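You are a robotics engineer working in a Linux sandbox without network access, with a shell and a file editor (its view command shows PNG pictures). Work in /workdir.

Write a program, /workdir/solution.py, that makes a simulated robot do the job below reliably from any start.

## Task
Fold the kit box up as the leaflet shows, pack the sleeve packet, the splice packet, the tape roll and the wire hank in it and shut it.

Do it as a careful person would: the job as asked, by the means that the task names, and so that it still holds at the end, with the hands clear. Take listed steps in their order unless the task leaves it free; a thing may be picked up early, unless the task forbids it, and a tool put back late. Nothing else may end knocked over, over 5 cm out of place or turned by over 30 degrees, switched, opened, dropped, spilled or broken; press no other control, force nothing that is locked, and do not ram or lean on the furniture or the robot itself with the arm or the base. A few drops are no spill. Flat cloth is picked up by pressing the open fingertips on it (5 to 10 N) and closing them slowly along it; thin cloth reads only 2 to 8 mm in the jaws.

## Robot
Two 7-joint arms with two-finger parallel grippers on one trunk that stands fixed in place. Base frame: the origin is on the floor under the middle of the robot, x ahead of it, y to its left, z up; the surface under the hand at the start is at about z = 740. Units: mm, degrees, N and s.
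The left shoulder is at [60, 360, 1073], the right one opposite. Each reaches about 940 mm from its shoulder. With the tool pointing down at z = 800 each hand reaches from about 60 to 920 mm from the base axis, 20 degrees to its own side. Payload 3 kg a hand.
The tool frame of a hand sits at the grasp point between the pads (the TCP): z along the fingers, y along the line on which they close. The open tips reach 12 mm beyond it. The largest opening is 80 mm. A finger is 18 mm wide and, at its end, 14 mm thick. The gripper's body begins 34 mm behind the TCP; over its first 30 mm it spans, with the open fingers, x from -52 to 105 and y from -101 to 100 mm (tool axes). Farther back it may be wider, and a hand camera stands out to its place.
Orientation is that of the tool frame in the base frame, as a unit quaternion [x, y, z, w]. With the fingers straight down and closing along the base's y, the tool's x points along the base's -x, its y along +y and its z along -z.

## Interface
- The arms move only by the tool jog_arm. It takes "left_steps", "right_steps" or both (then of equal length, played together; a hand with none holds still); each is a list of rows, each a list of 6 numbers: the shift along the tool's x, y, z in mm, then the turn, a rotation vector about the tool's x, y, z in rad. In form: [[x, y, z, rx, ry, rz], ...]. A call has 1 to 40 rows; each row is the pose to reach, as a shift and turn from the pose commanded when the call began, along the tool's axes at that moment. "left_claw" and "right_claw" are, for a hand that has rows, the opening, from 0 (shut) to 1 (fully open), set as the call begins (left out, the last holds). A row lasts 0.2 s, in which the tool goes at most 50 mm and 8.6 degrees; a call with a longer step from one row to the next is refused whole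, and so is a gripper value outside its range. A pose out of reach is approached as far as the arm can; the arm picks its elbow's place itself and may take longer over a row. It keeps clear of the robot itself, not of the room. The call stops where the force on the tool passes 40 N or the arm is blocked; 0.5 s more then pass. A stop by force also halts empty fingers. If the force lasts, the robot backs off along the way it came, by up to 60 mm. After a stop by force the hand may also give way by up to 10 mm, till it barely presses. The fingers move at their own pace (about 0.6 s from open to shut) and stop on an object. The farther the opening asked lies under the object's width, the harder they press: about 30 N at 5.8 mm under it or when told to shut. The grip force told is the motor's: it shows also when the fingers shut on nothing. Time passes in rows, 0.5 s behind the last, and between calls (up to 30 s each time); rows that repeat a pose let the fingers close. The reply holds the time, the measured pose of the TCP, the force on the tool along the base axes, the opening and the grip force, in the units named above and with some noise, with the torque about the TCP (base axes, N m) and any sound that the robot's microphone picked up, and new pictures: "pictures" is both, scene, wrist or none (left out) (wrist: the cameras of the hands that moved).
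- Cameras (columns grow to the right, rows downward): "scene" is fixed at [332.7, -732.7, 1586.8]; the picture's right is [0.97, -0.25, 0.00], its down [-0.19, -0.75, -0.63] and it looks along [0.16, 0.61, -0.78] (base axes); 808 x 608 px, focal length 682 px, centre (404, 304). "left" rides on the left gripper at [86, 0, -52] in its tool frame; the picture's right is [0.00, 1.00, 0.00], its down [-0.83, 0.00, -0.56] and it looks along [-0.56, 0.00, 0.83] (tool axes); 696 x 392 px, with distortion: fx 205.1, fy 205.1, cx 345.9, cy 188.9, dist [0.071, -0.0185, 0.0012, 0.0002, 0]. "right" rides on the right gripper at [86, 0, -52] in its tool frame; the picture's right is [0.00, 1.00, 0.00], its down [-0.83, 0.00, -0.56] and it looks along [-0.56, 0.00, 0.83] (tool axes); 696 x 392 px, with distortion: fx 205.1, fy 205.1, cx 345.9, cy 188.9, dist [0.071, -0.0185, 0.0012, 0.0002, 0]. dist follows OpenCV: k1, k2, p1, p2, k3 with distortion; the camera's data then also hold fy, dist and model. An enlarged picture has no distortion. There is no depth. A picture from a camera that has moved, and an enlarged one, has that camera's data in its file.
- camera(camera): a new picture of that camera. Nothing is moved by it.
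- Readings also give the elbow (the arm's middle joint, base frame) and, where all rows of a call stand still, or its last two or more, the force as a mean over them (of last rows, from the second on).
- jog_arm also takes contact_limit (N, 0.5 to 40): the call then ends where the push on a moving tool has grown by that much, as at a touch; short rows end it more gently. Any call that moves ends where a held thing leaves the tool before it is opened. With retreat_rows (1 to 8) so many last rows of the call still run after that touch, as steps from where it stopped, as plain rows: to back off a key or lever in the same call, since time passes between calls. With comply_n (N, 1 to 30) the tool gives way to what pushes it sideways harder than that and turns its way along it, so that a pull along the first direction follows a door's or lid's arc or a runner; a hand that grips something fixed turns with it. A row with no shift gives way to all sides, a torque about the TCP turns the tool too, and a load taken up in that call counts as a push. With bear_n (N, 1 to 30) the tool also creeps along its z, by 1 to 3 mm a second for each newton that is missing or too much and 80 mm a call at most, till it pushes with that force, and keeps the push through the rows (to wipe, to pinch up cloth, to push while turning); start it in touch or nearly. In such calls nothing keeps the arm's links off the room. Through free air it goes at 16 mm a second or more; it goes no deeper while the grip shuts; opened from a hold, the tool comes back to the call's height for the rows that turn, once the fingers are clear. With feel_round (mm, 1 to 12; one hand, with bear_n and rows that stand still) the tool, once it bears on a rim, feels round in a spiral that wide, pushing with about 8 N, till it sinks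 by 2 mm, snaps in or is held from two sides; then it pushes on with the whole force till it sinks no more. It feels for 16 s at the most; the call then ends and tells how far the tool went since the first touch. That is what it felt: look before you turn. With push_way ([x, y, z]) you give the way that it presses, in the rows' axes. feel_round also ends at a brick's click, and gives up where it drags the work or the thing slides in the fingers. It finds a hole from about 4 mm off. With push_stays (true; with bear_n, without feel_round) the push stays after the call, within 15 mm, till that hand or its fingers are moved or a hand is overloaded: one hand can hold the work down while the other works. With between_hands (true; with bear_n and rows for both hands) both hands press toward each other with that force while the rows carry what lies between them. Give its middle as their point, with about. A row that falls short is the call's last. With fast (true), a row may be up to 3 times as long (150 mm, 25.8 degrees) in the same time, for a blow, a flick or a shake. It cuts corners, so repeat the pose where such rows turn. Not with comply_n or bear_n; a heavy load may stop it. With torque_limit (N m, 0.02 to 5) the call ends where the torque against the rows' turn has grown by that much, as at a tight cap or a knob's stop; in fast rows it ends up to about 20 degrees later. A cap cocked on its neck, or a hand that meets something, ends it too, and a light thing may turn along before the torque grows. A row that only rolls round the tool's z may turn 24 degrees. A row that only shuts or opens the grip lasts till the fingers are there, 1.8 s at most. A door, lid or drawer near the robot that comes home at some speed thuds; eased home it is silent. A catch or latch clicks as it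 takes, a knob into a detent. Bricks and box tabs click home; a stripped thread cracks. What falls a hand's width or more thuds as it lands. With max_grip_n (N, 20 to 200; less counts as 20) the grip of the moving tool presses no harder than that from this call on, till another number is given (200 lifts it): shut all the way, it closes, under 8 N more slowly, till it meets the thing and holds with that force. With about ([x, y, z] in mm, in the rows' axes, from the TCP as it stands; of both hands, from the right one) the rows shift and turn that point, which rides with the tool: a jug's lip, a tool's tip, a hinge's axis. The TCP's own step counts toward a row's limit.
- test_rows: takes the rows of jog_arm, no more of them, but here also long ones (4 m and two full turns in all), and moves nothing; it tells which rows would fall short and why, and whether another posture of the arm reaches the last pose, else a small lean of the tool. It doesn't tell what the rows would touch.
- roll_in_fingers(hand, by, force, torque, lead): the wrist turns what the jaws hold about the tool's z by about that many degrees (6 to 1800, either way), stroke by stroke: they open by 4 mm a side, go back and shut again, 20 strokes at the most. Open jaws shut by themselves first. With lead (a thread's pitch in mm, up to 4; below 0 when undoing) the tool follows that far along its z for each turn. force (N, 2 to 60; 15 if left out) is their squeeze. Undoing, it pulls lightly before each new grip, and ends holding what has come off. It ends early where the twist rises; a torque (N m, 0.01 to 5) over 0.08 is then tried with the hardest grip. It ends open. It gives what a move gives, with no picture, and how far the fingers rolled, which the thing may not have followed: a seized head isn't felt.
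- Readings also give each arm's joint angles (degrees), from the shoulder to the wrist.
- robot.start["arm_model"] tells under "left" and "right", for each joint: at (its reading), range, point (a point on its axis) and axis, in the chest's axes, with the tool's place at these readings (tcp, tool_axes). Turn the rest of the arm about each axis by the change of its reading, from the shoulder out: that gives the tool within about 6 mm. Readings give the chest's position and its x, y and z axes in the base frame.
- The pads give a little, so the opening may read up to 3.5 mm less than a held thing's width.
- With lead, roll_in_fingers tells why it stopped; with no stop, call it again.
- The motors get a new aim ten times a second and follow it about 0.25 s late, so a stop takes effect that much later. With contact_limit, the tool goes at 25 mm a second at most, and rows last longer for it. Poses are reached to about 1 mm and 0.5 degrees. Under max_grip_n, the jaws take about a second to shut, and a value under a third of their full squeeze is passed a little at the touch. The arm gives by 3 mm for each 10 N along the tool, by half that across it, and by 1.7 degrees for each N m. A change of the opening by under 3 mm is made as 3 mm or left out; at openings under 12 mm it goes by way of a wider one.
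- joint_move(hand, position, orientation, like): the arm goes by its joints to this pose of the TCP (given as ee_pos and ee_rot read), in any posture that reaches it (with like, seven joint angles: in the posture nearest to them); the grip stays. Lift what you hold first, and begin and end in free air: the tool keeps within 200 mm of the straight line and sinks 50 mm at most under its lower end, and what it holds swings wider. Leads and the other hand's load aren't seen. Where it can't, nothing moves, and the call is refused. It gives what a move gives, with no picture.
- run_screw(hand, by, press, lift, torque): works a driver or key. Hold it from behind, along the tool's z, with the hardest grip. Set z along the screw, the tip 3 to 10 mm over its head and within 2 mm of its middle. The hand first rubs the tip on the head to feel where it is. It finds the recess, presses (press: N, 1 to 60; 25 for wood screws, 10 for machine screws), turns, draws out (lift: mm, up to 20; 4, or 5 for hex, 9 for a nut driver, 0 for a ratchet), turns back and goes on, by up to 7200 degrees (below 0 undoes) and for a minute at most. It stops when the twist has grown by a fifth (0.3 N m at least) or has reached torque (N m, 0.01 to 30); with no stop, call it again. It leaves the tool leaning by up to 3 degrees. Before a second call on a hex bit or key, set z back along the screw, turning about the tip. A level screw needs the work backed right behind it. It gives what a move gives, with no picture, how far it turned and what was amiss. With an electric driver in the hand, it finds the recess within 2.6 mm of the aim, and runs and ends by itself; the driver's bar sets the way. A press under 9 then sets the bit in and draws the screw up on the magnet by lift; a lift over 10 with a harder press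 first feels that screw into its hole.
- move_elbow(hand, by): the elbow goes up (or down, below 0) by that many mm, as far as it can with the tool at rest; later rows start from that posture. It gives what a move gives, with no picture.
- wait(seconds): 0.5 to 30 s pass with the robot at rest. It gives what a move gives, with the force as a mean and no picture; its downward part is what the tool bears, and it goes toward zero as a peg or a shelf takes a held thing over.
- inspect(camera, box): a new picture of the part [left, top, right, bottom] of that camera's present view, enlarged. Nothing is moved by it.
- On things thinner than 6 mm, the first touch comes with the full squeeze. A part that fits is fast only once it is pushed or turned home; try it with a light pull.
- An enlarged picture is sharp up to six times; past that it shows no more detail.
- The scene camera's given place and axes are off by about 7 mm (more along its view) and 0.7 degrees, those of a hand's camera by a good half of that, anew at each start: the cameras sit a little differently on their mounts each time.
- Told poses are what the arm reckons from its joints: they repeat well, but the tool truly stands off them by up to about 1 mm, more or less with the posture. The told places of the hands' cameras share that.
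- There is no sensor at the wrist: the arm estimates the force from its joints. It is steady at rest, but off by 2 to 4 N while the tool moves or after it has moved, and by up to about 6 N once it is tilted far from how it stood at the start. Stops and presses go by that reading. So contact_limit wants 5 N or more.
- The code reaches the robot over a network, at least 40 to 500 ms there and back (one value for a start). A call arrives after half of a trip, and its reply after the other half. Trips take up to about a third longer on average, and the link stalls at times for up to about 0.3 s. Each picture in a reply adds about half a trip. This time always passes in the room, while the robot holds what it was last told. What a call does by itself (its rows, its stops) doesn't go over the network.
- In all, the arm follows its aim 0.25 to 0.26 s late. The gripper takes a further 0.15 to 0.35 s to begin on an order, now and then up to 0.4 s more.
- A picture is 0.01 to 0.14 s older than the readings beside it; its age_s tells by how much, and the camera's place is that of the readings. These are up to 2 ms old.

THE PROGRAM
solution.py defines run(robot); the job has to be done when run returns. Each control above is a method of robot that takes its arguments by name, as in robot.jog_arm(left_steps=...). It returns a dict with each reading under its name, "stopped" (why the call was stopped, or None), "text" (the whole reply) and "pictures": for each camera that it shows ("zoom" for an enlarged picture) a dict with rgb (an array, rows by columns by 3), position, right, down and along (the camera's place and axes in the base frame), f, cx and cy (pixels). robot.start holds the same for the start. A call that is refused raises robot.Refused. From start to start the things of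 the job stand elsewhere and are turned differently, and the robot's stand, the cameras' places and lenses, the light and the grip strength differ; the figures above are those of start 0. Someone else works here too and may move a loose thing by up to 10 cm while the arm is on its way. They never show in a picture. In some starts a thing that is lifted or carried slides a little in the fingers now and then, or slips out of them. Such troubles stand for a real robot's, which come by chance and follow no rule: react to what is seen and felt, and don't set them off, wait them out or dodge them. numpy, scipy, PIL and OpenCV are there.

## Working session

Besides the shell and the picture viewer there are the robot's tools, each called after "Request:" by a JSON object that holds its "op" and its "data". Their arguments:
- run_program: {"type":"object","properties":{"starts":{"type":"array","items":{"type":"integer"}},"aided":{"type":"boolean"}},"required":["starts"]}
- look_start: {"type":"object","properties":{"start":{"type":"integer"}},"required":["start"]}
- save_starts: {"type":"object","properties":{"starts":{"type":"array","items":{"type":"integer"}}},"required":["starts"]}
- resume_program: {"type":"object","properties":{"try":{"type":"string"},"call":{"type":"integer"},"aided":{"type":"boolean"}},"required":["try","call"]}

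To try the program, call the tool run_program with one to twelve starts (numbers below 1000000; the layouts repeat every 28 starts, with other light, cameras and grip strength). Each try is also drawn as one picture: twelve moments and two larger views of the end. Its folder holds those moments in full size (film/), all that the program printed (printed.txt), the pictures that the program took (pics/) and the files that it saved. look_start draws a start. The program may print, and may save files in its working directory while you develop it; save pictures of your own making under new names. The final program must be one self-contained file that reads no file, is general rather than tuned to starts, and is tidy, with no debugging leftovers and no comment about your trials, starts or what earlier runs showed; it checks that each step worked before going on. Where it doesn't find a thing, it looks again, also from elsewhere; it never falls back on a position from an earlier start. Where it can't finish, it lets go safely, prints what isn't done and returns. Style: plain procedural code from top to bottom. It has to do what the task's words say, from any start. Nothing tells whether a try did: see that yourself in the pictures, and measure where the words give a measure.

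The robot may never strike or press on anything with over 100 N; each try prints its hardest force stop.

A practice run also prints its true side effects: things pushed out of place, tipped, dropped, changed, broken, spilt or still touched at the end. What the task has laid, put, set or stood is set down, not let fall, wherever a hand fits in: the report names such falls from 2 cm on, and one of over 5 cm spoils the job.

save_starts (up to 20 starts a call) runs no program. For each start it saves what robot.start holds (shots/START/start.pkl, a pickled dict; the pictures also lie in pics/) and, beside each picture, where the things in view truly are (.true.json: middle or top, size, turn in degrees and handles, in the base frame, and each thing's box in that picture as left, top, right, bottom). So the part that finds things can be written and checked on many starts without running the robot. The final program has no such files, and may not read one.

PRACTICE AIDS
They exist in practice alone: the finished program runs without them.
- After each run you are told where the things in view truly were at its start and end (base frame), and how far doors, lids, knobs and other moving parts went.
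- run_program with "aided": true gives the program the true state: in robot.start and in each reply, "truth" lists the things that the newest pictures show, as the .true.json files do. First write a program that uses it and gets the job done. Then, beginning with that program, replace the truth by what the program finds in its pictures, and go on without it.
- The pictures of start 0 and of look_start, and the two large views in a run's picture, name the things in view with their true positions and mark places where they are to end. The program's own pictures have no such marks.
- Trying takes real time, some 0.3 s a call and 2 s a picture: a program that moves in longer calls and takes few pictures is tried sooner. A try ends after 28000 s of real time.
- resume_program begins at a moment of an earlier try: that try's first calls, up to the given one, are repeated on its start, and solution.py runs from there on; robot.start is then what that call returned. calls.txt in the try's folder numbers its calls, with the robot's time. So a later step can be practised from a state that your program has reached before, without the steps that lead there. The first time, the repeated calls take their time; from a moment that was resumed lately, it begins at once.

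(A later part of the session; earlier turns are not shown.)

```bash
cd /workdir && cat dev/lib.py dev/st2.py dev/st3.py
```

```text
import numpy as np, pickle, cv2
from PIL import Image
from scipy.spatial.transform import Rotation as Rot
S = dict(robot=None, last=None, cmd={}, truth={})
HANDS=('left','right')
def rot(axis,deg):
    a={'x':[1,0,0],'y':[0,1,0],'z':[0,0,1]}.get(axis) if isinstance(axis,str) else axis
    a=np.array(a,float)
    return Rot.from_rotvec(a/np.linalg.norm(a)*np.radians(deg)).as_matrix()
DOWN=np.diag([-1.,1,-1])
def note(r):
    if 'left_ee_pos' in r: S['last']=r
    for t in r.get('truth') or []: S['truth'][t['name'].replace('kit box ','')]=dict(t,t=S['last']['time_s'])
    return r
def measured(h):
    r=S['last']; return np.array(r[h+'_ee_pos'],float),Rot.from_quat(r[h+'_ee_rot']).as_matrix()
def sync(*hs):
    for h in hs or HANDS: S['cmd'][h]=measured(h)
def begin(robot):
    S['robot']=robot; note(robot.start)
    if S['last'] is None: note(robot.wait(seconds=0.5))
    sync()
def between(a,b,t):
    rv=Rot.from_matrix(a[1].T@b[1]).as_rotvec()
    return a[0]+(b[0]-a[0])*t, a[1]@Rot.from_rotvec(rv*t).as_matrix()
def ang(a,b): return np.degrees(Rot.from_matrix(a.T@b).magnitude())
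def dense(paths,mm,deg):
    n=max(len(p) for p in paths.values()); out={h:[] for h in paths}; cur={h:S['cmd'][h] for h in paths}
    for i in range(n):
        nxt={h:paths[h][min(i,len(paths[h])-1)] for h in paths}
        k=max(1,*[int(np.ceil(max(np.linalg.norm(nxt[h][0]-cur[h][0])/mm,ang(cur[h][1],nxt[h][1])/deg)-1e-6)) for h in paths])
        for h in paths: out[h]+=[between(cur[h],nxt[h],(j+1)/k) for j in range(k)]
        cur=nxt
    return out
def rows_of(h,poses):
    p0,R0=S['cmd'][h]
    return [[float(x) for x in np.r_[R0.T@(p-p0),Rot.from_matrix(R0.T@R).as_rotvec()]] for p,R in poses]
def move(paths,mm=40,deg=8,claw=None,**kw):
    d=dense(paths,mm,deg); pics=kw.pop('pictures',None); n=len(next(iter(d.values()))); i=0
    while i<n:
        a=dict(kw)
        for h in d:
            a[h+'_steps']=rows_of(h,d[h][i:i+40])
            if claw and h in claw: a[h+'_claw']=claw[h]/80.
        if pics and i+40>=n: a['pictures']=pics
        r=note(S['robot'].jog_arm(**a))
        for h in d: S['cmd'][h]=d[h][i:i+40][-1]
        for k in r:
            if 'out of reach' in k: print('  SHORT',k[:6],r[k]); sync(k.split()[0])
        for l in r['text'].split('\n'):
            if any(x in l for x in ('click','thud','sound','micro')): print('  SOUND',l[:90])
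        if r['stopped']:
            print('  STOP',r['stopped'][:70])
            if 'left the tool' in r['stopped']:
                sync(*d); j=min(n-1,i+int(r['stopped'].split('row ')[1].split()[0].strip(':,'))-1) if 'row ' in r['stopped'] else n-1
                d=dense({h:d[h][j:] for h in d},mm,deg); n=len(next(iter(d.values()))); i=0; continue
            sync(*(HANDS if 'measured' in r['stopped'] else d)); break
        i+=40
    return r
def box_frame():
    t=S['truth']['kit box']; T=S['truth']
    yaw=t['yaw']
    c=np.array(t['centre']); c[2]=740
    return c,rot('z',yaw)
def W(p,R=None):
    c,B=S['box']; p=c+B@np.array(p,float)
    return p if R is None else (p,B@R)
def inbox(p):
    c,B=S['box']; return B.T@(np.array(p)-c)
SHORT={'left side':'Ls','right side':'Rs','left front ear':'Lf','right front ear':'Rf','left back ear':'Lb','right back ear':'Rb','front wall':'F','wall top':'T','inner wall':'I','back wall':'B','lid':'Lid','left lid wing':'Lw','right lid wing':'Rw','lid flap':'Fl'}
def show(tag='',hands=HANDS):
    r=S['last']; T=S['truth']; o='%s t=%.0f '%(tag,r['time_s'])
    o+=' '.join('%s=%.0f'%(v,T[k]['now']) for k,v in SHORT.items() if k in T and T[k]['t']==r['time_s'] and abs(T[k]['now']-S.setdefault('seen',{}).get(k,0))>=0.5 and not S['seen'].update({k:T[k]['now']}))
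    if 'kit box' in T and 'box' in S: o+=' box%s y%.0f t%.0f'%(inbox(T['kit box']['centre']).round().astype(int).tolist(),T['kit box']['yaw'],T['kit box']['tilt'])
    for h in hands:
        if 'box' in S:
            p,R=measured(h)
            o+=' |%s %s F%s w%.0f'%(h[0],inbox(p+12*R[:,2]).round(1).tolist(),(S['box'][1].T@r[h+'_wrist_force']).round(1).tolist(),r[h+'_gripper_width'])
    print(o)
def snap(name,cam='scene',at=None,half=200):
    rb=S['robot']
    if at is None: r=note(rb.camera(camera=cam)); p=r['pictures'][cam]
    else:
        if 'scene' not in S: S['scene']=(rb.start.get('pictures') or {}).get('scene') or rb.camera(camera='scene')['pictures']['scene']
        c=S['scene']; d=np.array(at)-c['position']; z=d@c['along']; u=d@c['right']/z*c['f']+c['cx']; v=d@c['down']/z*c['f']+c['cy']; w=half/z*c['f']
        r=note(rb.inspect(camera='scene',box=[int(max(0,u-w)),int(max(0,v-.75*w)),int(min(808,u+w)),int(min(608,v+.75*w))])); p=r['pictures']['zoom']
    S['n']=S.get('n',0)+1
    Image.fromarray(p['rgb']).save('s%02d_%s.png'%(S['n'],name))
    return p
def at(p,R,off=(0,0,12)):
    """pose (base) that puts tool point off at box point p"""
    return W(np.array(p,float)-R@np.array(off,float),R)
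def hold(h,n=2): return [S['cmd'][h]]*n
def tip(h,off=(0,0,12)):
    p,R=measured(h); return inbox(p+R@np.array(off,float))
def force(h): return S['box'][1].T@np.array(S['last'][h+'_wrist_force'])
def up(*hs,dz=80):
    return move({h:[(S['cmd'][h][0]+[0,0,dz],S['cmd'][h][1])] for h in hs})
def wait(t):
    while t>0: note(S['robot'].wait(seconds=min(30,max(.5,t)))); t-=30
F,K='right','left'
RF=rot('z',90)@DOWN; RK=rot('z',-90)@DOWN; RA={F:RF,K:RK}; SY={F:-1,K:1}
def cs(d): return np.cos(np.radians(d)),np.sin(np.radians(d))
def press(h,xy,R,z0=3,want=22,off=(0,0,12)):
    """put the fingertips on the card and lean on it"""
    z=z0-min((R@np.array([sx*9,0,0]))[2] for sx in (-1,1))
    move({h:[at((*xy,z+3.5),R,off)]*2},mm=15); f0=force(h)[2]; z-=want*.2
    for i in range(5):
        move({h:[at((*xy,z),R,off)]},mm=1)
        f=force(h)[2]-f0
        if f>want-2.5: break
        z-=min(4,(want-f)*.35)
    print('press %d %.0f'%(i,f),end=' ')
def pad(R,d,w=80):
    """tool offset of the pad's lower edge on side d"""
    return (0,np.sign(R[:,1]@d)*w/2,12)
def follow(h,R,off,pts,way,want,f0,push=3.):
    """carry an edge along pts, pushing on it along way"""
    way=np.array(way,float); log=[]
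    for i,p in enumerate(pts):
        for k in range(4):
            move({h:[at(p+push*way,R,off)]},mm=2 if i<2 else 6)
            f=-(force(h)-f0)@way; push+=np.clip((want-f)*.7,-2,4); log.append('%.0f'%f)
            if f>want-(1.5 if i==0 else 3.5): break
        else: print('lost',i,*log); return None
    d=(tip(h,off)-p)@way; print('follow',*log,'push %.1f d %.1f'%(push,d))
    return d
def lever(s,h,o,ph0,top,sep):
    """hand h lifts the edge on side s, o pins the opposite wall"""
    R=rot('y',2.4*s)@RA[h]; y=15+sep/2*SY[h]; off=pad(R,[s,0,0])
    Ro=rot('x',-12*SY[o])@RA[o]; po=(-s*126,15+sep/2*SY[o])
    P=lambda *xz:{h:[at((s*x,y,z),R,off) for x,z in xz]}
    move({**P((152,50)),o:[at((*po,50),Ro)]},claw={h:80,o:0})
    press(o,po,Ro,want=22)
    move(P((152,6),(152,6)),mm=20); sync(h); f0=force(h)
    move(P((150,.2)),mm=1.5)
    follow(h,R,off,[np.array([s*(-91.5+236.5*cs(p+ph0)[0]),y,.2+236*(cs(p+ph0)[1]-cs(ph0)[1])]) for p in (0,1.5,5,10,16,23,top)],[-s,0,0],7,f0)
    move(P(*[(-91.5+229*cs(p)[0],236*cs(p)[1]) for p in (24,17,10)],(158,38),(158,90)),mm=10)
    move({o:[(S['cmd'][o][0]+[0,0,30],S['cmd'][o][1])]},mm=5); up(o,dz=40); sync(o); show('off',[])
def wall_pt(s,y,ph,al,push=0):
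    """pad's lower edge for a wall at this angle, the pad leaning out by al degrees"""
    c,n=cs(ph); ca,sa=cs(al)
    if ph<90-al:
        x,z=53.5*c+1.5*n,1.5+53.5*n-1.5*c; e=min(4+max(0,ph-35)*.25,12,(z-14.5*sa)/ca); x,z=x-sa*e-push,z-ca*e
    else: x,z=41.5*c+(1.5-push)*n,1.5+41.5*n-(1.5-push)*c
    return np.array([s*(91.5+x),y,z])
def wall_path(s,R,y,phis,al=15): return [at(wall_pt(s,y,ph,al,push),R,pad(R,[s,0,0])) for ph,push in phis]
def fold_side(s,h):
    al=7; R=rot('y',al*s)@RA[h]; y=42*SY[h]; off=pad(R,[s,0,0])
    move({h:[at((s*152,y,70),R,off),at((s*152,y,8),R,off),at((s*152,y,8),R,off)]},mm=25,claw={h:80}); sync(h); f0=force(h)
    move({h:[at((s*150,y,1.5),R,off)]},mm=1.5)
    d=follow(h,R,off,[wall_pt(s,y,p,al) for p in (6,11,17,24,32,42)],[-s,0,0],10,f0)
    if d is None: d=0
    move({h:wall_path(s,R,y,[(p,d+2) for p in (52,62,72,82,90)],al)},mm=6)
    move({h:wall_path(s,R,y,[(p,0) for p in (80,65,50,40)]+[(40,-12)],al)+[at((s*148,y,75),R,off)]},mm=12); show('rest',[])
def overbend(s,h,top,t):
    R=rot('y',15*s)@RA[h]; y=55; off=pad(R,[s,0,0])
    move({h:[at((s*145,y,75),R,off)]+wall_path(s,R,y,[(40,-10)])},mm=25,claw={h:80})
    for tt in t:
        move({h:wall_path(s,R,y,[(p,2) for p in (45,58,72,85,98,110,120,130,top)])},mm=6); show('top',[h])
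        wait(tt)
        move({h:wall_path(s,R,y,[(p,0) for p in (125,110,95,80,65,55)])},mm=10); show('rest after %d'%tt,[])
    move({h:wall_path(s,R,y,[(55,-8)])+[at((s*130,y,80),R,off)]},mm=15)
def stage2a():
    move({K:[at((100,150,200),RK)],F:[at((-100,-150,200),RF)]})
    lever(1,K,F,0,30,48); S['box']=box_frame()
    if S['truth']['left side']['now']<5: return
    lever(-1,F,K,2.5,32,95); S['box']=box_frame()
    return S['truth']['right side']['now']>5
def stage2b():
    Ro=rot('x',-14)@RK
    move({K:[at((14,45,60),Ro)],F:[at((-120,-60,70),RF)]},claw={K:80,F:80})
    press(K,(14,45),Ro,want=22)
    fold_side(-1,F); S['box']=box_frame()
    move({F:[at((-60,-90,90),RF),at((60,-90,90),RF)]})
    up(K,dz=25); sync(K); press(K,(-14,45),Ro,want=22)
    fold_side(1,F); up(K,dz=80); sync(); S['box']=box_frame()
def stage2c():
    Ro=rot('x',-14)@RK
    move({K:[at((0,175,70),Ro)]}); press(K,(0,175),Ro,want=22)
    overbend(1,F,139,(10,)); S['box']=box_frame()
    overbend(-1,F,144,(10,)); up(K,dz=80); sync(); show('2c')
def ear(s,e,h,top,t):
    """s: side, e: -1 front / +1 back. The fingers pinch the ear and turn it round its crease"""
    def pose(a,z=34):
        c,n=cs(a)
        return at((s*(92.5-45*n),e*(93.2+45*c),z),rot('z',s*e*(a-90))@DOWN)
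    move({h:[pose(0,80)]},claw={h:50}); move({h:[pose(0)]},mm=20)
    move({h:hold(h,1)},claw={h:0},max_grip_n=20); show('pinch',[h]); print(S['last'][h+'_grasp_force'])
    move({h:[pose(a) for a in list(range(15,top,15))+[top]]},deg=7.5); show('top',[h]); wait(t)
    move({h:[pose(a) for a in (135,120,105,90)]})
    move({h:hold(h,4)+[pose(90,80)]},claw={h:30},mm=15); show('rest',[])
def stage3():
    Ro=rot('x',-14)@RK
    move({K:[at((0,175,70),Ro)]}); press(K,(0,175),Ro,want=18)
    ear(1,-1,F,148,6); ear(-1,-1,F,152,6); up(K,dz=80); sync(); S['box']=box_frame()
    Ro=rot('x',14)@RF
    move({F:[at((0,-175,80),Ro)]},claw={F:80}); press(F,(0,-175),Ro,want=18)
    ear(1,1,K,148,6); ear(-1,1,K,152,6); up(F,dz=80); sync(); show('3')
```

```bash
cd /workdir && cat dev/st4.py dev/st6.py dev/st8.py
```

```text
def carry(h,poses,off,way,want,f0,push=3.):
    """carry an edge along poses, pushing on it along way"""
    way=np.array(way,float); log=[]
    for i,(p,R) in enumerate(poses):
        for k in range(4):
            move({h:[at(p+push*way,R,off)]},mm=2 if i<1 else 6,deg=3)
            f=-(force(h)-f0)@way; push+=np.clip((want-f)*.7,-2,4); log.append('%.0f'%f)
            if f>want-(1.5 if i==0 else 3.5): break
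        else: print('lost',i,*log); return None
    d=(tip(h,off)-p)@way; print('carry',*log,'push %.1f d %.1f'%(push,d))
    return d
def chain_pt(ph,r=112):
    c,n=cs(ph)
    return np.array([0,-96.6-r*c-1.5*n,.2+r*n-min(ph/20,1)*1.5*c])
def stage4():
    Ro=rot('x',-14)@RK; w=50; R=DOWN; off=(0,w/2+14.5,12); Rl=lambda a:rot('x',a)@DOWN
    move({K:[at((0,175,70),Ro)],F:[at((0,-216,70),R,off)]},claw={K:80,F:w}); press(K,(0,175),Ro,want=20)
    move({F:[at((0,-216,6),R,off)]*2},mm=20); sync(F); f0=force(F)
    move({F:[at((0,-214,.2),R,off)]},mm=1.5)
    d=carry(F,[(chain_pt(p,r),Rl(a)) for p,r,a in ((0,112,0),(3,112,3),(9,112,11),(17,111,21))],off,[0,1,0],5.5,f0)
    if d is None: return
    P=lambda *pra:[at(chain_pt(p,r),Rl(a),off) for p,r,a in pra]
    move({F:P((28,108.5-d,33),(40,108-d,35),(50,107-d,28),(60,106-d,20))},mm=6); show('60',[F])
    move({F:P((45,110,30),(30,112,25),(17,116,15),(8,116,8),(8,113,8),(14,106,15))},mm=10); show('under',[F])
    def over(t,r):
        c,n=cs(t); return (0,-96.6+r*n-1.5*c,54.5+r*c+1.5*n)
    move({F:P((25,100,26),(38,98,33),(50,98,35),(60,98,35),(70,98,30),(80,98,25),(90,97,20))},mm=8); show('90',[F])
    move({F:[at(over(t,r),Rl(a),off) for t,r,a in ((22,45,15),(45,46,10),(60,48,10),(75,52,10))]},mm=6); show('over',[F])
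    back=lambda w:(0,-w/2,12)
    move({F:[at((0,-99,53),Rl(10),back(50))]},mm=3); show('slid',[F])
    for z,a,w in ((50,8,46),(46,4,44),(40,0,42),(28,0,36),(20,0,28),(16,0,19)):
        move({F:[at((0,-100.5+(50-z)*.06,z),Rl(a),back(w))]*2},mm=4,claw={F:w}); show('in%d'%z,[F])
        if force(F)[2]>25: up(F,K); return
    move({F:[at((0,-93.2,14.5),R)]*3},mm=3,claw={F:0},max_grip_n=30); show('pinch',[F]); print([k for k in S['last'] if k[:4] not in ('left','righ')]); snap('pinch',at=W((0,-90,50)),half=150)
    move({F:hold(F,4)+[at((0,-93.2,90),R)]},claw={F:30},mm=15); up(K); sync(); show('4'); snap('end',at=W((0,-50,50)),half=150)
def tilted(t):
    """rotation and shift of the tray tipped up on its front edge"""
    T=rot('x',t); e=np.array([0,-98.1,0]); return T,e-T@e
def front_pose(t,dz=0):
    T,o=tilted(t); return at(o+T@[0,-93.3,34]+[0,0,dz],T@DOWN)
def flap_pose(b,a,r=20,t=0):
    T,o=tilted(t)
    return at(o+T@(np.array([0,96.6,1.5])+rot('x',b)@[0,236,0]+rot('x',b+a)@[0,r,0]),rot('x',t+b+a-90)@DOWN)
def stage6():
    move({F:[front_pose(0,60),front_pose(0)]},claw={F:40},mm=25)
    move({F:hold(F,1)},claw={F:0},max_grip_n=200); show('front',[F])
    move({K:[at((0,330,250),DOWN),flap_pose(-5,0,100,30)]},claw={K:76})
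    move({F:[front_pose(t) for t in (10,20,30)]},deg=2.5); show('tilt',[F])
    move({K:[flap_pose(-5,0,20,30)]},mm=20); move({K:hold(K,1)},claw={K:0},max_grip_n=200); show('pinch',[K])
    u=np.linspace(0,1,9)[1:]
    move({K:[flap_pose(-5+95*x,0,20+x,30-30*x) for x in u],F:[front_pose(30-30*x,-4*x) for x in u]},mm=15); show('90',[K,F]); wait(5)
    move({K:[flap_pose(b,0) for b in (80,70,60,52)]},mm=15)
    move({K:hold(K,4)+[flap_pose(52,0,85)]},claw={K:70},mm=20); show('rest',[])
    return True
def twist_wing(s,B=51,top=102):
    L=rot('x',B-90); o=np.array([0,96.6,1.5])
    def pose(a,back=0):
        T=L@rot('z',-s*a); R=T@rot('y',35 if s>0 else -10)@DOWN
        return at(o+L@[s*87,0,201]+T@[28 if s>0 else -36,0,0]-back*R[:,2],R)
    move({K:[at(o+L@[s*110,0,320],L@DOWN),pose(0,55)]},claw={K:70}); move({K:[pose(0)]},mm=20)
    move({K:hold(K,1)},claw={K:0},max_grip_n=200); show('pinch',[K])
    move({K:[pose(a) for a in np.linspace(0,top,8)]},deg=7.5); show('top',[K,F]); wait(3)
    move({K:[pose(a) for a in (85,70,58)]})
    move({K:hold(K,4)+[pose(58,55),at(o+L@[s*110,0,320],L@DOWN)]},claw={K:30},mm=20); show('rest',[])
def flap(B=50):
    def pose(b,a,r=20):
        return at(np.array([0,96.6,1.5])+rot('x',b)@[0,236,0]+rot('x',b+a)@[0,r,0],rot('x',b+a-90)@DOWN)
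    move({K:[pose(B,0,75)]},claw={K:70}); move({K:[pose(B,0)]},mm=20)
    move({K:hold(K,1)},claw={K:0}); show('pinch',[K])
    move({K:[pose(B*(1-t)+t,100*t) for t in np.linspace(0,1,8)]},mm=12); show('flat',[K,F])
    move({F:hold(F,4)+[at((0,-93,100),DOWN)]},claw={F:40},mm=15); sync(F)
    Ro=rot('x',12)@RF
    move({F:[at((0,60,130),Ro),at((0,168,100),Ro),at((0,168,40),Ro)]},claw={F:80}); press(F,(0,168),Ro,want=24)
    move({K:[pose(1,a) for a in (85,70,58)]}); move({K:hold(K,4)+[pose(1,58,80)]},claw={K:30},mm=15); show('rest',[])
def face_pt(s,y,ph,x0,r):
    c,n=cs(ph); return np.array([s*(x0+r*c+1.5*n),y,1.5+r*n-1.5*c])
def over_wing(s,top=156,y=285):
    Rl=lambda a:rot('y',a*s)@RK; off=pad(RK,[s,0,0]); P=lambda *pa:[at(face_pt(s,y,p,87,36),Rl(a),off) for p,a in pa]
    move({K:[at((s*130,y,z),Rl(10),off) for z in (75,26)]},claw={K:80},mm=25)
    move({K:P((50,10),(65,10),(80,10),(95,12),(110,15),(125,18),(140,18),(top,18))},mm=5); show('top',[K]); wait(5)
    move({K:P((135,18),(110,15),(85,10),(65,10))+[at((s*110,y,75),Rl(10),off)]},mm=10); show('rest',[])
def turn_box(deg):
    p,R=S['cmd'][F]; Z=rot('z',deg); c,B=S['box']
    move({F:[(p+[0,0,4.5],R),(p+[0,0,4.5],Z@R),(p,Z@R)]},mm=1.5,deg=2.5); S['box']=(p+Z@(c-p),Z@B); show('turned',[F])
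def lid_angle():
    if hasattr(S['robot'],'camera'): note(S['robot'].camera(camera='scene')); note(S['robot'].camera(camera='right')); show('lid',[])
    else: return 36
    return S['truth']['back wall']['now']+.75*S['truth']['lid']['now']
def stage7():
    twist_wing(1,lid_angle()); turn_box(-20); twist_wing(-1,lid_angle()); turn_box(20); flap(lid_angle()); over_wing(1); over_wing(-1); up(K); move({F:[at((0,160,30),rot('x',12)@RF),at((0,120,110),rot('x',12)@RF)]},mm=8); sync(); show('7',[])
def lid_pt(b,l,r,out=1.5):
    """point on the lid's outer face, r from its crease"""
    return np.array([0,96.6,1.5])+rot('x',b)@[0,53,0]+rot('x',b+l)@[0,r,-out]
def flap_pt(l,a,r,b=90,out=1.5):
    return lid_pt(b,l,183.1,0)+rot('x',b+l+a)@[0,r,-out]
def look(tag,hands=()):
    if hasattr(S['robot'],'camera'):
        snap(tag,at=W((0,20,80)),half=260)
    show(tag,hands)
def stage8():
    Ro=rot('x',40)@RF; Rl=lambda a:rot('x',-a)@DOWN; back=lambda w:(0,w/2,12)
    P=lambda b,l,a,lean,w:at(flap_pt(l,a,12,b),Rl(lean),back(w)) if lean<180-b-l-a else at(flap_pt(l,a,0,b),Rl(lean),back(w+24))
    move({F:[at((0,-86,100),Ro)],K:[at((0,380,130),DOWN),flap_pose(2,58,75)]},claw={F:50,K:44}); press(F,(0,-86),Ro,z0=56,want=14)
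    move({K:[flap_pose(1,58,24)]},mm=20); move({K:hold(K,3)+[flap_pose(1,70,12)]},claw={K:16},mm=5); move({K:hold(K,1)},claw={K:0},max_grip_n=200); show('pinch',[K])
    move({K:[flap_pose(b,a,12+b/60) for b,a in ((12,60),(24,56),(36,54),(48,51),(60,49),(72,47),(85,45))]},mm=15); show('up',[K])
    for w in (12,20,28,36,44): move({K:[P(85,0,45,-40,w)]*2},claw={K:w})
    look('open',[K])
    move({K:[P(90,0,52,-20,44),P(90,10,58,5,44),P(90,22,58,15,44),P(90,36,58,24,44)]},mm=10,deg=5); look('126',[K,F])
    move({F:[at((0,-90,72),Ro),at((0,-240,85),Ro)]},mm=15); sync(F); show('F off',[K])
    move({K:[P(90,l,58,t,44) for l,t in ((48,22),(60,18),(70,12),(78,8),(84,5))]},mm=10); look('down',[K]); wait(5)
    move({K:[P(b,l,58,t,44) for b,l,t in ((90,70,12),(85,58,20),(76,52,25),(66,48,30),(56,44,30),(46,40,30))]},mm=12); look('eased',[K])
    p,R=S['cmd'][K]; move({K:[(p+[0,20,50],R),(p+[0,150,60],R)]},mm=15); look('free')
def stage8b():
    Ro=rot('x',40)@RF; Rl=lambda a:rot('x',-a)@DOWN
    P=lambda b,l,lean:at(lid_pt(b,l,85.5),Rl(lean),(0,-54.5,12)) if lean<180-b-l else at(lid_pt(b,l,71),Rl(lean),(0,-40,12))
    move({F:[at((0,-86,100),Ro)],K:[at((0,300,280),Rl(40)),at((0,230,118),Rl(50),(0,-54.5,12))]},claw={F:50,K:80}); press(F,(0,-86),Ro,z0=56,want=14)
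    move({K:[P(*a) for a in ((40,37,50),(55,38,50),(70,39,50),(82,40,48),(90,42,46))]},mm=10); look('132',[K,F])
    Rf=rot('x',28)@RF; e=(-9,0,12)
    move({F:[at((0,-90,72),Ro),at((0,-170,85),Rf,e)]},mm=15); sync(F); show('F off',[K])
    move({K:[P(*a) for a in ((90,52,40),(90,63,34),(90,74,27))]},mm=5,deg=3); look('164',[K])
    move({F:[at(flap_pt(74,50,34),Rf,e)]},mm=15)
    for a in (70,88,103): move({F:[at(flap_pt(74,a,34),Rf,e)]},mm=3); look('tuck%d'%a,[K,F])
    move({K:[P(90,78,24)],F:[at(flap_pt(78,101,34),Rf,e)]},mm=2); look('in',[K,F])
    move({F:[at((0,-100,66),Rf,e),at((0,-200,100),Rf,e)]},mm=10); look('F away',[K])
    move({K:[P(90,84,18),P(90,90,12)]},mm=2,deg=2); look('180',[K])
    move({K:[P(90,93,10)]},mm=1); look('183',[K])
    Rp=rot('x',15)@RF; move({F:[at((0,-60,100),Rp)]}); press(F,(0,-60),Rp,z0=56,want=10); look('pressed',[F,K])
    p,R=S['cmd'][K]; move({K:[(p+[0,8,8],R),(p+[0,120,120],R)]},mm=10); look('K away',[F]); move({F:[at((0,-60,90),Rp),at((0,-250,160),Rp)]},mm=10); look('free'); wait(20); look('end')
```

```bash
cd /workdir && cat dev/hook.py tools/build.py tools/mock.py tools/dry.py tools/sheet.py
```

```text
# ================= development hooks (not part of the final program)
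import pickle as _pk, traceback as _tb, time as _tm
_D=dict(calls=0,truth={},n=0,log=[],seen={},t=0,depth=0)
_NAMES={'Ls':'left side','Rs':'right side','Lf':'left front ear','Rf':'right front ear','Lb':'left back ear','Rb':'right back ear','F':'front wall','T':'wall top','I':'inner wall','B':'back wall','L':'lid','Lw':'left lid wing','Rw':'right lid wing','Fl':'lid flap'}
def log(*a):
    with open('log.txt','a') as f: print('%3d %4.0f'%(_D['calls'],_D['t']),*a,file=f)
def truth_line():
    T=_D['truth']; o=[]
    for k,v in _NAMES.items():
        t=T.get('kit box '+v)
        if t and abs(t['now']-_D['seen'].get(k,0))>=1: _D['seen'][k]=t['now']; o.append('%s=%.0f'%(k,t['now']))
    t=T.get('kit box')
    if t and 'model' in state:
        d=np.array([*t['centre'][:2],wrap(t['yaw'],180)])-state['model']['place']
        o.append('d[%.0f %.0f %.0f]'%tuple(d)+(' tilt%.0f'%t['tilt'] if t.get('tilt',0)>1 else ''))
    return ' '.join(o)
def hand_line(*hs):
    return ' '.join('|%s %s F%s w%.1f'%(h[0],where(h).round(1).tolist(),force(h).round().astype(int).tolist(),reading(h,'gripper_width')) for h in hs).replace(', ',' ')
class _Spy:
    def __init__(s,r): s.r=r; s.start=r.start; s.Refused=r.Refused
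    def __getattr__(s,name):
        def call(**k):
            _D['calls']+=1; r=getattr(s.r,name)(**k); _D['t']=r.get('time_s',_D['t'])
            for t in r.get('truth') or []: _D['truth'][t['name']]=t
            if r.get('stopped'): log('  STOP',r['stopped'][:110])
            for key in r:
                if 'out of reach' in key: log('  SHORT',key[:5],r[key])
            for l in r['text'].split('\n'):
                if l.startswith('heard'): log('  SOUND',l[:80])
            if name=='camera':
                _D['n']+=1; p=dict(r['pictures'][k['camera']]); p['rgb']=cv2.imencode('.png',p['rgb'][...,::-1])[1]
                _pk.dump(dict(side=k['camera'],picture=p,truth=r.get('truth'),state={a:b for a,b in state.items() if a not in('robot','reply','bin')}),open('v%04d.pkl'%_D['calls'],'wb'))
            elif 'left_ee_pos' in r and 'model' in state:
                old=state.get('reply'); state['reply']=r
                with open('trace.txt','a') as f: print(_D['calls'],'%.0f'%_D['t'],[x.name for x in _tb.extract_stack() if x.name not in('call','move','wrapped','lift','wait')][-1],truth_trace(),hand_line(FRONT,BACK),file=f)
                state['reply']=old
            return r
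        return call
def truth_trace():
    keep=_D['seen']; _D['seen']=_D.setdefault('seen2',{}); o=truth_line(); _D['seen']=keep; return o
def _short(a): return str(np.round(a).astype(int).tolist()).replace(',','') if isinstance(a,np.ndarray) else str(a) if isinstance(a,(str,int)) else '%.1f'%a if isinstance(a,float) else ''
def _wrap(name,after=None,ckpt=False):
    f=globals().get(name)
    if not f: return
    def wrapped(*a,**k):
        if ckpt: _ckpt(name)
        try: r=f(*a,**k)
        except Exception as e:
            if not getattr(e,'told',0): log('  FAIL',name,*map(_short,a),repr(e)[:140],truth_line(),hand_line(FRONT,BACK)); e.told=1
            raise
        log(name,*map(_short,a),after(r,*a,**k) if after else '',truth_line()); return r
    globals()[name]=wrapped
def _ckpt(name):
    s={a:b for a,b in state.items() if a not in('robot','reply')}
    _pk.dump(s,open('c%04d_%s.pkl'%(_D['calls'],name),'wb'))
def _thing(r,views,name):
    t=_D['truth'].get(name); p=state['things'].get(name)
    return 'MISS' if not r else _short(p)+(' err'+_short(np.array([*(t['centre'][:2]-p[:2]),wrap(t['yaw']-p[2],180)*(name!='tape roll')])) if t else '')
def _look(r,free=(),scans=(),**k): return ' '.join('%s:%.0f'%(n if isinstance(n,str) else n[0]+''.join('%+d'%i for i in n[1:]),fold(n)) for n in (*free,*scans))+' n%d'%_D.get('agree',0)
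_fit=fit_box
def fit_box(*a,**k): _D['agree']=_fit(*a,**k); return _D['agree']
_STEPS=['lay_out','raise_sides','turn_ears_in','lock_front','shape_lid','pack','shut_lid']
_wrap('find_thing',_thing); _wrap('look',_look); _wrap('choose_grasp',lambda r,*a:str(r and np.round(r).tolist()))
_wrap('survey',lambda r:'%s edge %s ends %s leaf %s'%(_short(state['model']['place']),state['edge'],_short(np.array(state['ends'])),_short(np.array(state['leaflet']))))
_wrap('calibrate',lambda r:'%s %s %s n%d'%(*[state['model'][k].round(1).tolist() for k in('place','left','right')],_D['agree']))
for _n in 'drag pick put_aside let_go lever lift_side bend_side twist_ear lift_front roll_front snap_tabs raise_back twist_wing fold_flap bend_wing pack_thing prop_lid crease_lid tuck move_tray'.split(): _wrap(_n)
for _n in _STEPS: _wrap(_n,ckpt=True)
_run=run
def run(robot):
    robot=_Spy(robot)
    for t in robot.start.get('truth') or []: _D['truth'][t['name']]=t
    todo=_STEPS[_STEPS.index(_FROM):_STEPS.index(_TO)+1]
    for n in _STEPS:
        if n not in todo: globals()[n]=lambda:None
    if not _STATE: return _run(robot)
    import base64,zlib
    state.update(_pk.loads(zlib.decompress(base64.b64decode(_STATE))),robot=robot); _D['calls']=_CALL
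    state['reply']=robot.wait(seconds=.5)
    if _CODE: return exec(_CODE)
    for n in todo: globals()[n]()
"""build.py final | build.py dev [TO] | build.py resume RUN CKPT [TO] [code]"""
import sys,glob,base64,zlib,os
src=''.join(open(f).read() for f in sorted(glob.glob('/workdir/src/*.py'))); a=sys.argv[1:]
if a[0]!='final':
    fr,to,st,call,code='lay_out','shut_lid','',0,''
    if a[0]=='resume':
        d=glob.glob('/workdir/runs/%s*'%a[1])[0]; f=sorted(glob.glob(d+'/c[0-9]*_%s.pkl'%a[2]))[0]; call=int(os.path.basename(f)[1:5]); fr=a[2]
        st=base64.b64encode(zlib.compress(open(f,'rb').read())).decode(); print('resume',os.path.basename(d),call); a=a[2:]
        if len(a)>2: code=a[2]
    if len(a)>1: to=a[1]
    src+='\n_FROM,_TO,_STATE,_CALL,_CODE=%r\n'%((fr,to,st,call,code),)+open('/workdir/dev/hook.py').read()
open('/workdir/solution.py','w').write(src); compile(src,'s','exec')
import pickle,numpy as np,sys
from scipy.spatial.transform import Rotation as Rot
from scipy.spatial import cKDTree
ST=pickle.load(open('/workdir/shots/0/start.pkl','rb')); AM=ST['arm_model']; CH=np.array([0,0,1073.])
def fk(h,q):
    m=AM[h]; R=np.eye(3); t=np.zeros(3); P=[];A=[]
    for i in range(7):
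        p=np.array(m['point'][i]); a=np.array(m['axis'][i]); P.append(R@p+t+CH); A.append(R@a)
        Ri=Rot.from_rotvec(a*np.radians(q[i]-m['at'][i])).as_matrix(); t=R@(p-Ri@p)+t; R=R@Ri
    return R@m['tcp']+t+CH, R@np.array(m['tool_axes']).T, np.array(P),np.array(A)
def ik(h,q,p,R):
    q=np.array(q,float); lim=np.array(AM[h]['range']); home=np.array([0,0,0,125,0,55,0.])
    for it in range(30):
        p0,R0,P,A=fk(h,q); e=np.r_[(p-p0)/1000,Rot.from_matrix(R@R0.T).as_rotvec()]
        if it>0 and np.abs(e).max()<2e-4: break
        J=np.r_[np.cross(A,(p0-P)/1000).T,A.T]; Ji=J.T@np.linalg.inv(J@J.T+1e-4*np.eye(6))
        d=Ji@e
        if it==0: d+=(np.eye(7)-Ji@J)@(np.radians(home-q)*[1,1,1,1,1,1,0.3])*.05
        q=np.clip(q+np.degrees(d)*min(1,.3/max(1e-9,np.abs(d).max())),lim[:,0]+2,lim[:,1]-2)
    return q,np.linalg.norm(e[:3])*1000+np.degrees(np.linalg.norm(e[3:]))
def grid(x,y,z,s=10):
    g=[np.linspace(a,b,max(2,int((b-a)/s)+1)) for a,b in (x,y,z)]; G=np.stack(np.meshgrid(*g,indexing='ij'),-1); m=np.ones(G.shape[:3],bool); m[1:-1,1:-1,1:-1]=0
    return G[m]
def cyl(p,a,t0,t1,r,s=12):
    u=np.cross(a,[.3,.5,.81]);u/=np.linalg.norm(u);v=np.cross(a,u); out=[]
    for t in np.linspace(t0,t1,max(2,int(abs(t1-t0)/s))):
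        for rr in ([r] if t not in (t0,t1) else [r*.9,r*.6,r*.3]):
            th=np.linspace(0,6.283,int(6.283*rr/s)+2); out.append(p+a*t+rr*(np.outer(np.cos(th),u)+np.outer(np.sin(th),v)))
    return np.vstack(out)
b=grid((-1,1),(-101,101),(-105,-34)); b[:,0]*=np.interp(b[:,2],[-105,-34],[30,19])
HANDP={'body':b,'cam':np.vstack([grid((68,107),(-14,14),(-74,-36)),grid((30,70),(-6,6),(-95,-65))]),'black':grid((-52,-30),(-14,14),(-80,-42)),
 'l7':np.vstack([cyl(np.zeros(3),np.array([0,0,1.]),-290,-105,45),grid((-38,38),(-88,-40),(-145,-110))])}
SG={"left":1,"right":-1}
def parts(h,q,w):
    p,R,P,A=fk(h,q); o={k:v@R.T+p for k,v in HANDP.items()}
    f=np.vstack([grid((-9,9),(w/2,w/2+14.5),(-5,12),6),grid((-10,10),(w/2,w/2+26),(-34,-15),6)]); o['fing']=np.vstack([f,f*[1,-1,1]])@R.T+p
    a6=A[5]*SG[h]; a5=A[4]*np.sign(A[4]@(P[4]-P[3])); r=P[6]-P[5]; r-=A[6]*(r@A[6]); r/=np.linalg.norm(r)
    o['l6']=np.vstack([cyl(P[5],a6,-45,50,50),cyl(P[5]+r*88,a6,0,80,42)])
    o['l5']=np.vstack([cyl(P[5],a6,-115,-45,46),cyl(P[5]-a6*78,a5,-170,0,35),cyl(P[5],a5,-384,-190,58)])
    o['elbow']=cyl(P[3],A[3],-100,100,58)
    return o
def gap(q,w):
    L=parts('left',q['left'],w['left']);Rr=parts('right',q['right'],w['right'])
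    la=np.vstack(list(L.values()));ra=np.vstack(list(Rr.values()));ln=np.repeat(list(L),[len(v) for v in L.values()]);rn=np.repeat(list(Rr),[len(v) for v in Rr.values()])
    d,i=cKDTree(la).query(ra,distance_upper_bound=80); j=d.argmin()
    al=np.vstack([la[ln!='fing'],ra[rn!='fing']])
    return (d[j],ln[i[j]]+'/'+rn[j]) if np.isfinite(d[j]) else (80,''), al[:,2].min()-740, (np.vstack([la,ra])@[1,0,-.65]).max()+.65*740
class Mock:
    class Refused(Exception): pass
    def __init__(s):
        s.q={h:np.array(AM[h]['at']) for h in AM}; s.w={h:80 for h in AM}; s.cmd={h:fk(h,s.q[h])[:2] for h in AM}; s.t=0; s.start=s.read(); s.reset()
    def reset(s): s.st=dict(gap=(99,''),low=999,err=0,lim=(999,''),far=0)
    def report(s,n): 
        t=s.st; print('%s: g%.0f %s low%.0f%s%s X%.0f'%(n,t['gap'][0],t['gap'][1] if t['gap'][0]<20 else '',t['low'],' ERR%.0f'%t['err'] if t['err']>1 else '',' lim%.0f%s'%t['lim'] if t['lim'][0]<15 else '',t['far']-s.bx),end=' | '); s.reset()
    def read(s):
        r={'stopped':None,'text':'','time_s':s.t,'pictures':{}}
        for h in AM:
            p,R=s.cmd[h]; r.update({h+'_ee_pos':p.tolist(),h+'_ee_rot':Rot.from_matrix(R).as_quat().tolist(),h+'_wrist_force':[0,0,0],h+'_gripper_width':s.w[h],h+'_joint angles':s.q[h].tolist(),h+'_grasp_force':0})
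        return r
    def wait(s,seconds): s.t+=seconds; return s.read()
    def jog_arm(s,**k):
        c0=dict(s.cmd); hs=[h for h in AM if h+'_steps' in k]; n=len(k[hs[0]+'_steps']); s.t+=.2*n+.8; s.calls=getattr(s,'calls',0)+1
        for h in hs:
            if h+'_claw' in k: s.w[h]=80*k[h+'_claw']
        for i in range(n):
            for h in hs:
                r=np.array(k[h+'_steps'][i]); p,R=c0[h]; new=(p+R@r[:3],R@Rot.from_rotvec(r[3:]).as_matrix())
                assert np.linalg.norm(new[0]-s.cmd[h][0])<=50.01
                s.cmd[h]=new; s.q[h],e=ik(h,s.q[h],*new); s.st['err']=max(s.st['err'],e)
                lim=np.array(AM[h]['range']); m=np.minimum(s.q[h]-lim[:,0],lim[:,1]-s.q[h]); s.st['lim']=min(s.st['lim'],(m.min(),'%s%d'%(h[0],m.argmin()+1)))
            if i%3==0 or i==n-1:
                g,low,far=gap(s.q,s.w); s.st['gap']=min(s.st['gap'],(g[0],g[1]+'@%d.%d'%(s.calls,i))); s.st['low']=min(s.st['low'],low); s.st['far']=max(s.st['far'],far)
        return s.read()
if __name__=='__main__':
    q={'left':[31.8, 86.9, 35.2, 25.9, -37.4, 72.0, 33.1],'right':[18.2, 24.8, 7.6, 146.3, -19.8, 9.7, 58.3]}
    print(gap(q,{'left':80,'right':80}))
    for h in q:
        p,R,_,_=fk(h,q[h]); q0=np.array(AM[h]['at']); p0,R0,_,_=fk(h,q0)
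        for t in np.linspace(0,1,20): q0,e=ik(h,q0,p0+(p-p0)*t,R0@Rot.from_rotvec(t*Rot.from_matrix(R0.T@R).as_rotvec()).as_matrix())
        print(p.round(),q0.round())
import sys,re,numpy as np
sys.path.insert(0,'/workdir/tools'); import mock
src=open('/workdir/solution.py').read(); g={}; exec(src,g)
bx=float(sys.argv[1]); m=mock.Mock(); m.bx=bx
g['begin'](m); B=(np.array([bx,float(__import__('os').environ.get('BY',-70)),740.]),np.eye(3)); g['S']['box']=B; g['box_frame']=lambda:B
g['show']=lambda tag='',h=None: m.report(tag); g['snap']=lambda *a,**k:None
import collections; g['S']['truth']=collections.defaultdict(lambda:{'now':50})
g['press']=lambda h,xy,R,z0=3,**k: g['move']({h:[g['at']((*xy,z0+2),R)]})
g['carry']=lambda h,poses,off,*a,**k: g['move']({h:[g['at'](p,R,off) for p,R in poses]}) and 0
for st in sys.argv[2:]: eval(st,g)
import sys,glob,os,numpy as np,cv2
from PIL import Image
# usage: sheet.py [run prefix|last] [glob] [cols] [width]
run=sys.argv[1] if len(sys.argv)>1 else 'last'
d=sorted(glob.glob('/workdir/runs/*'),key=os.path.getmtime)[-1] if run=='last' else glob.glob('/workdir/runs/%s*'%run)[0]
fs=[]
for g in (sys.argv[2] if len(sys.argv)>2 else 's[0-9]*.png').split(','): fs+=sorted(glob.glob(d+'/'+g))
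cols=int(sys.argv[3]) if len(sys.argv)>3 else 3; w=int(sys.argv[4]) if len(sys.argv)>4 else 500
I=[]
for f in fs:
    im=Image.open(f).convert('RGB'); a=np.array(im.resize((w,int(w*im.height/im.width)),Image.LANCZOS))
    cv2.putText(a,os.path.basename(f)[:-4],(3,14),0,.5,(255,255,0),1); I.append(a)
h=max(a.shape[0] for a in I); I=[np.pad(a,((0,h-a.shape[0]),(0,0),(0,0))) for a in I]
while len(I)%cols: I.append(0*I[0])
Image.fromarray(np.vstack([np.hstack(I[i:i+cols]) for i in range(0,len(I),cols)])).save('/workdir/view/s.png'); print(d,len(fs))
```

```bash
cd /workdir && python tools/build.py dev lay_out && ls runs | tail -3
```

```text
047_start10
048_start10
049_start10
```

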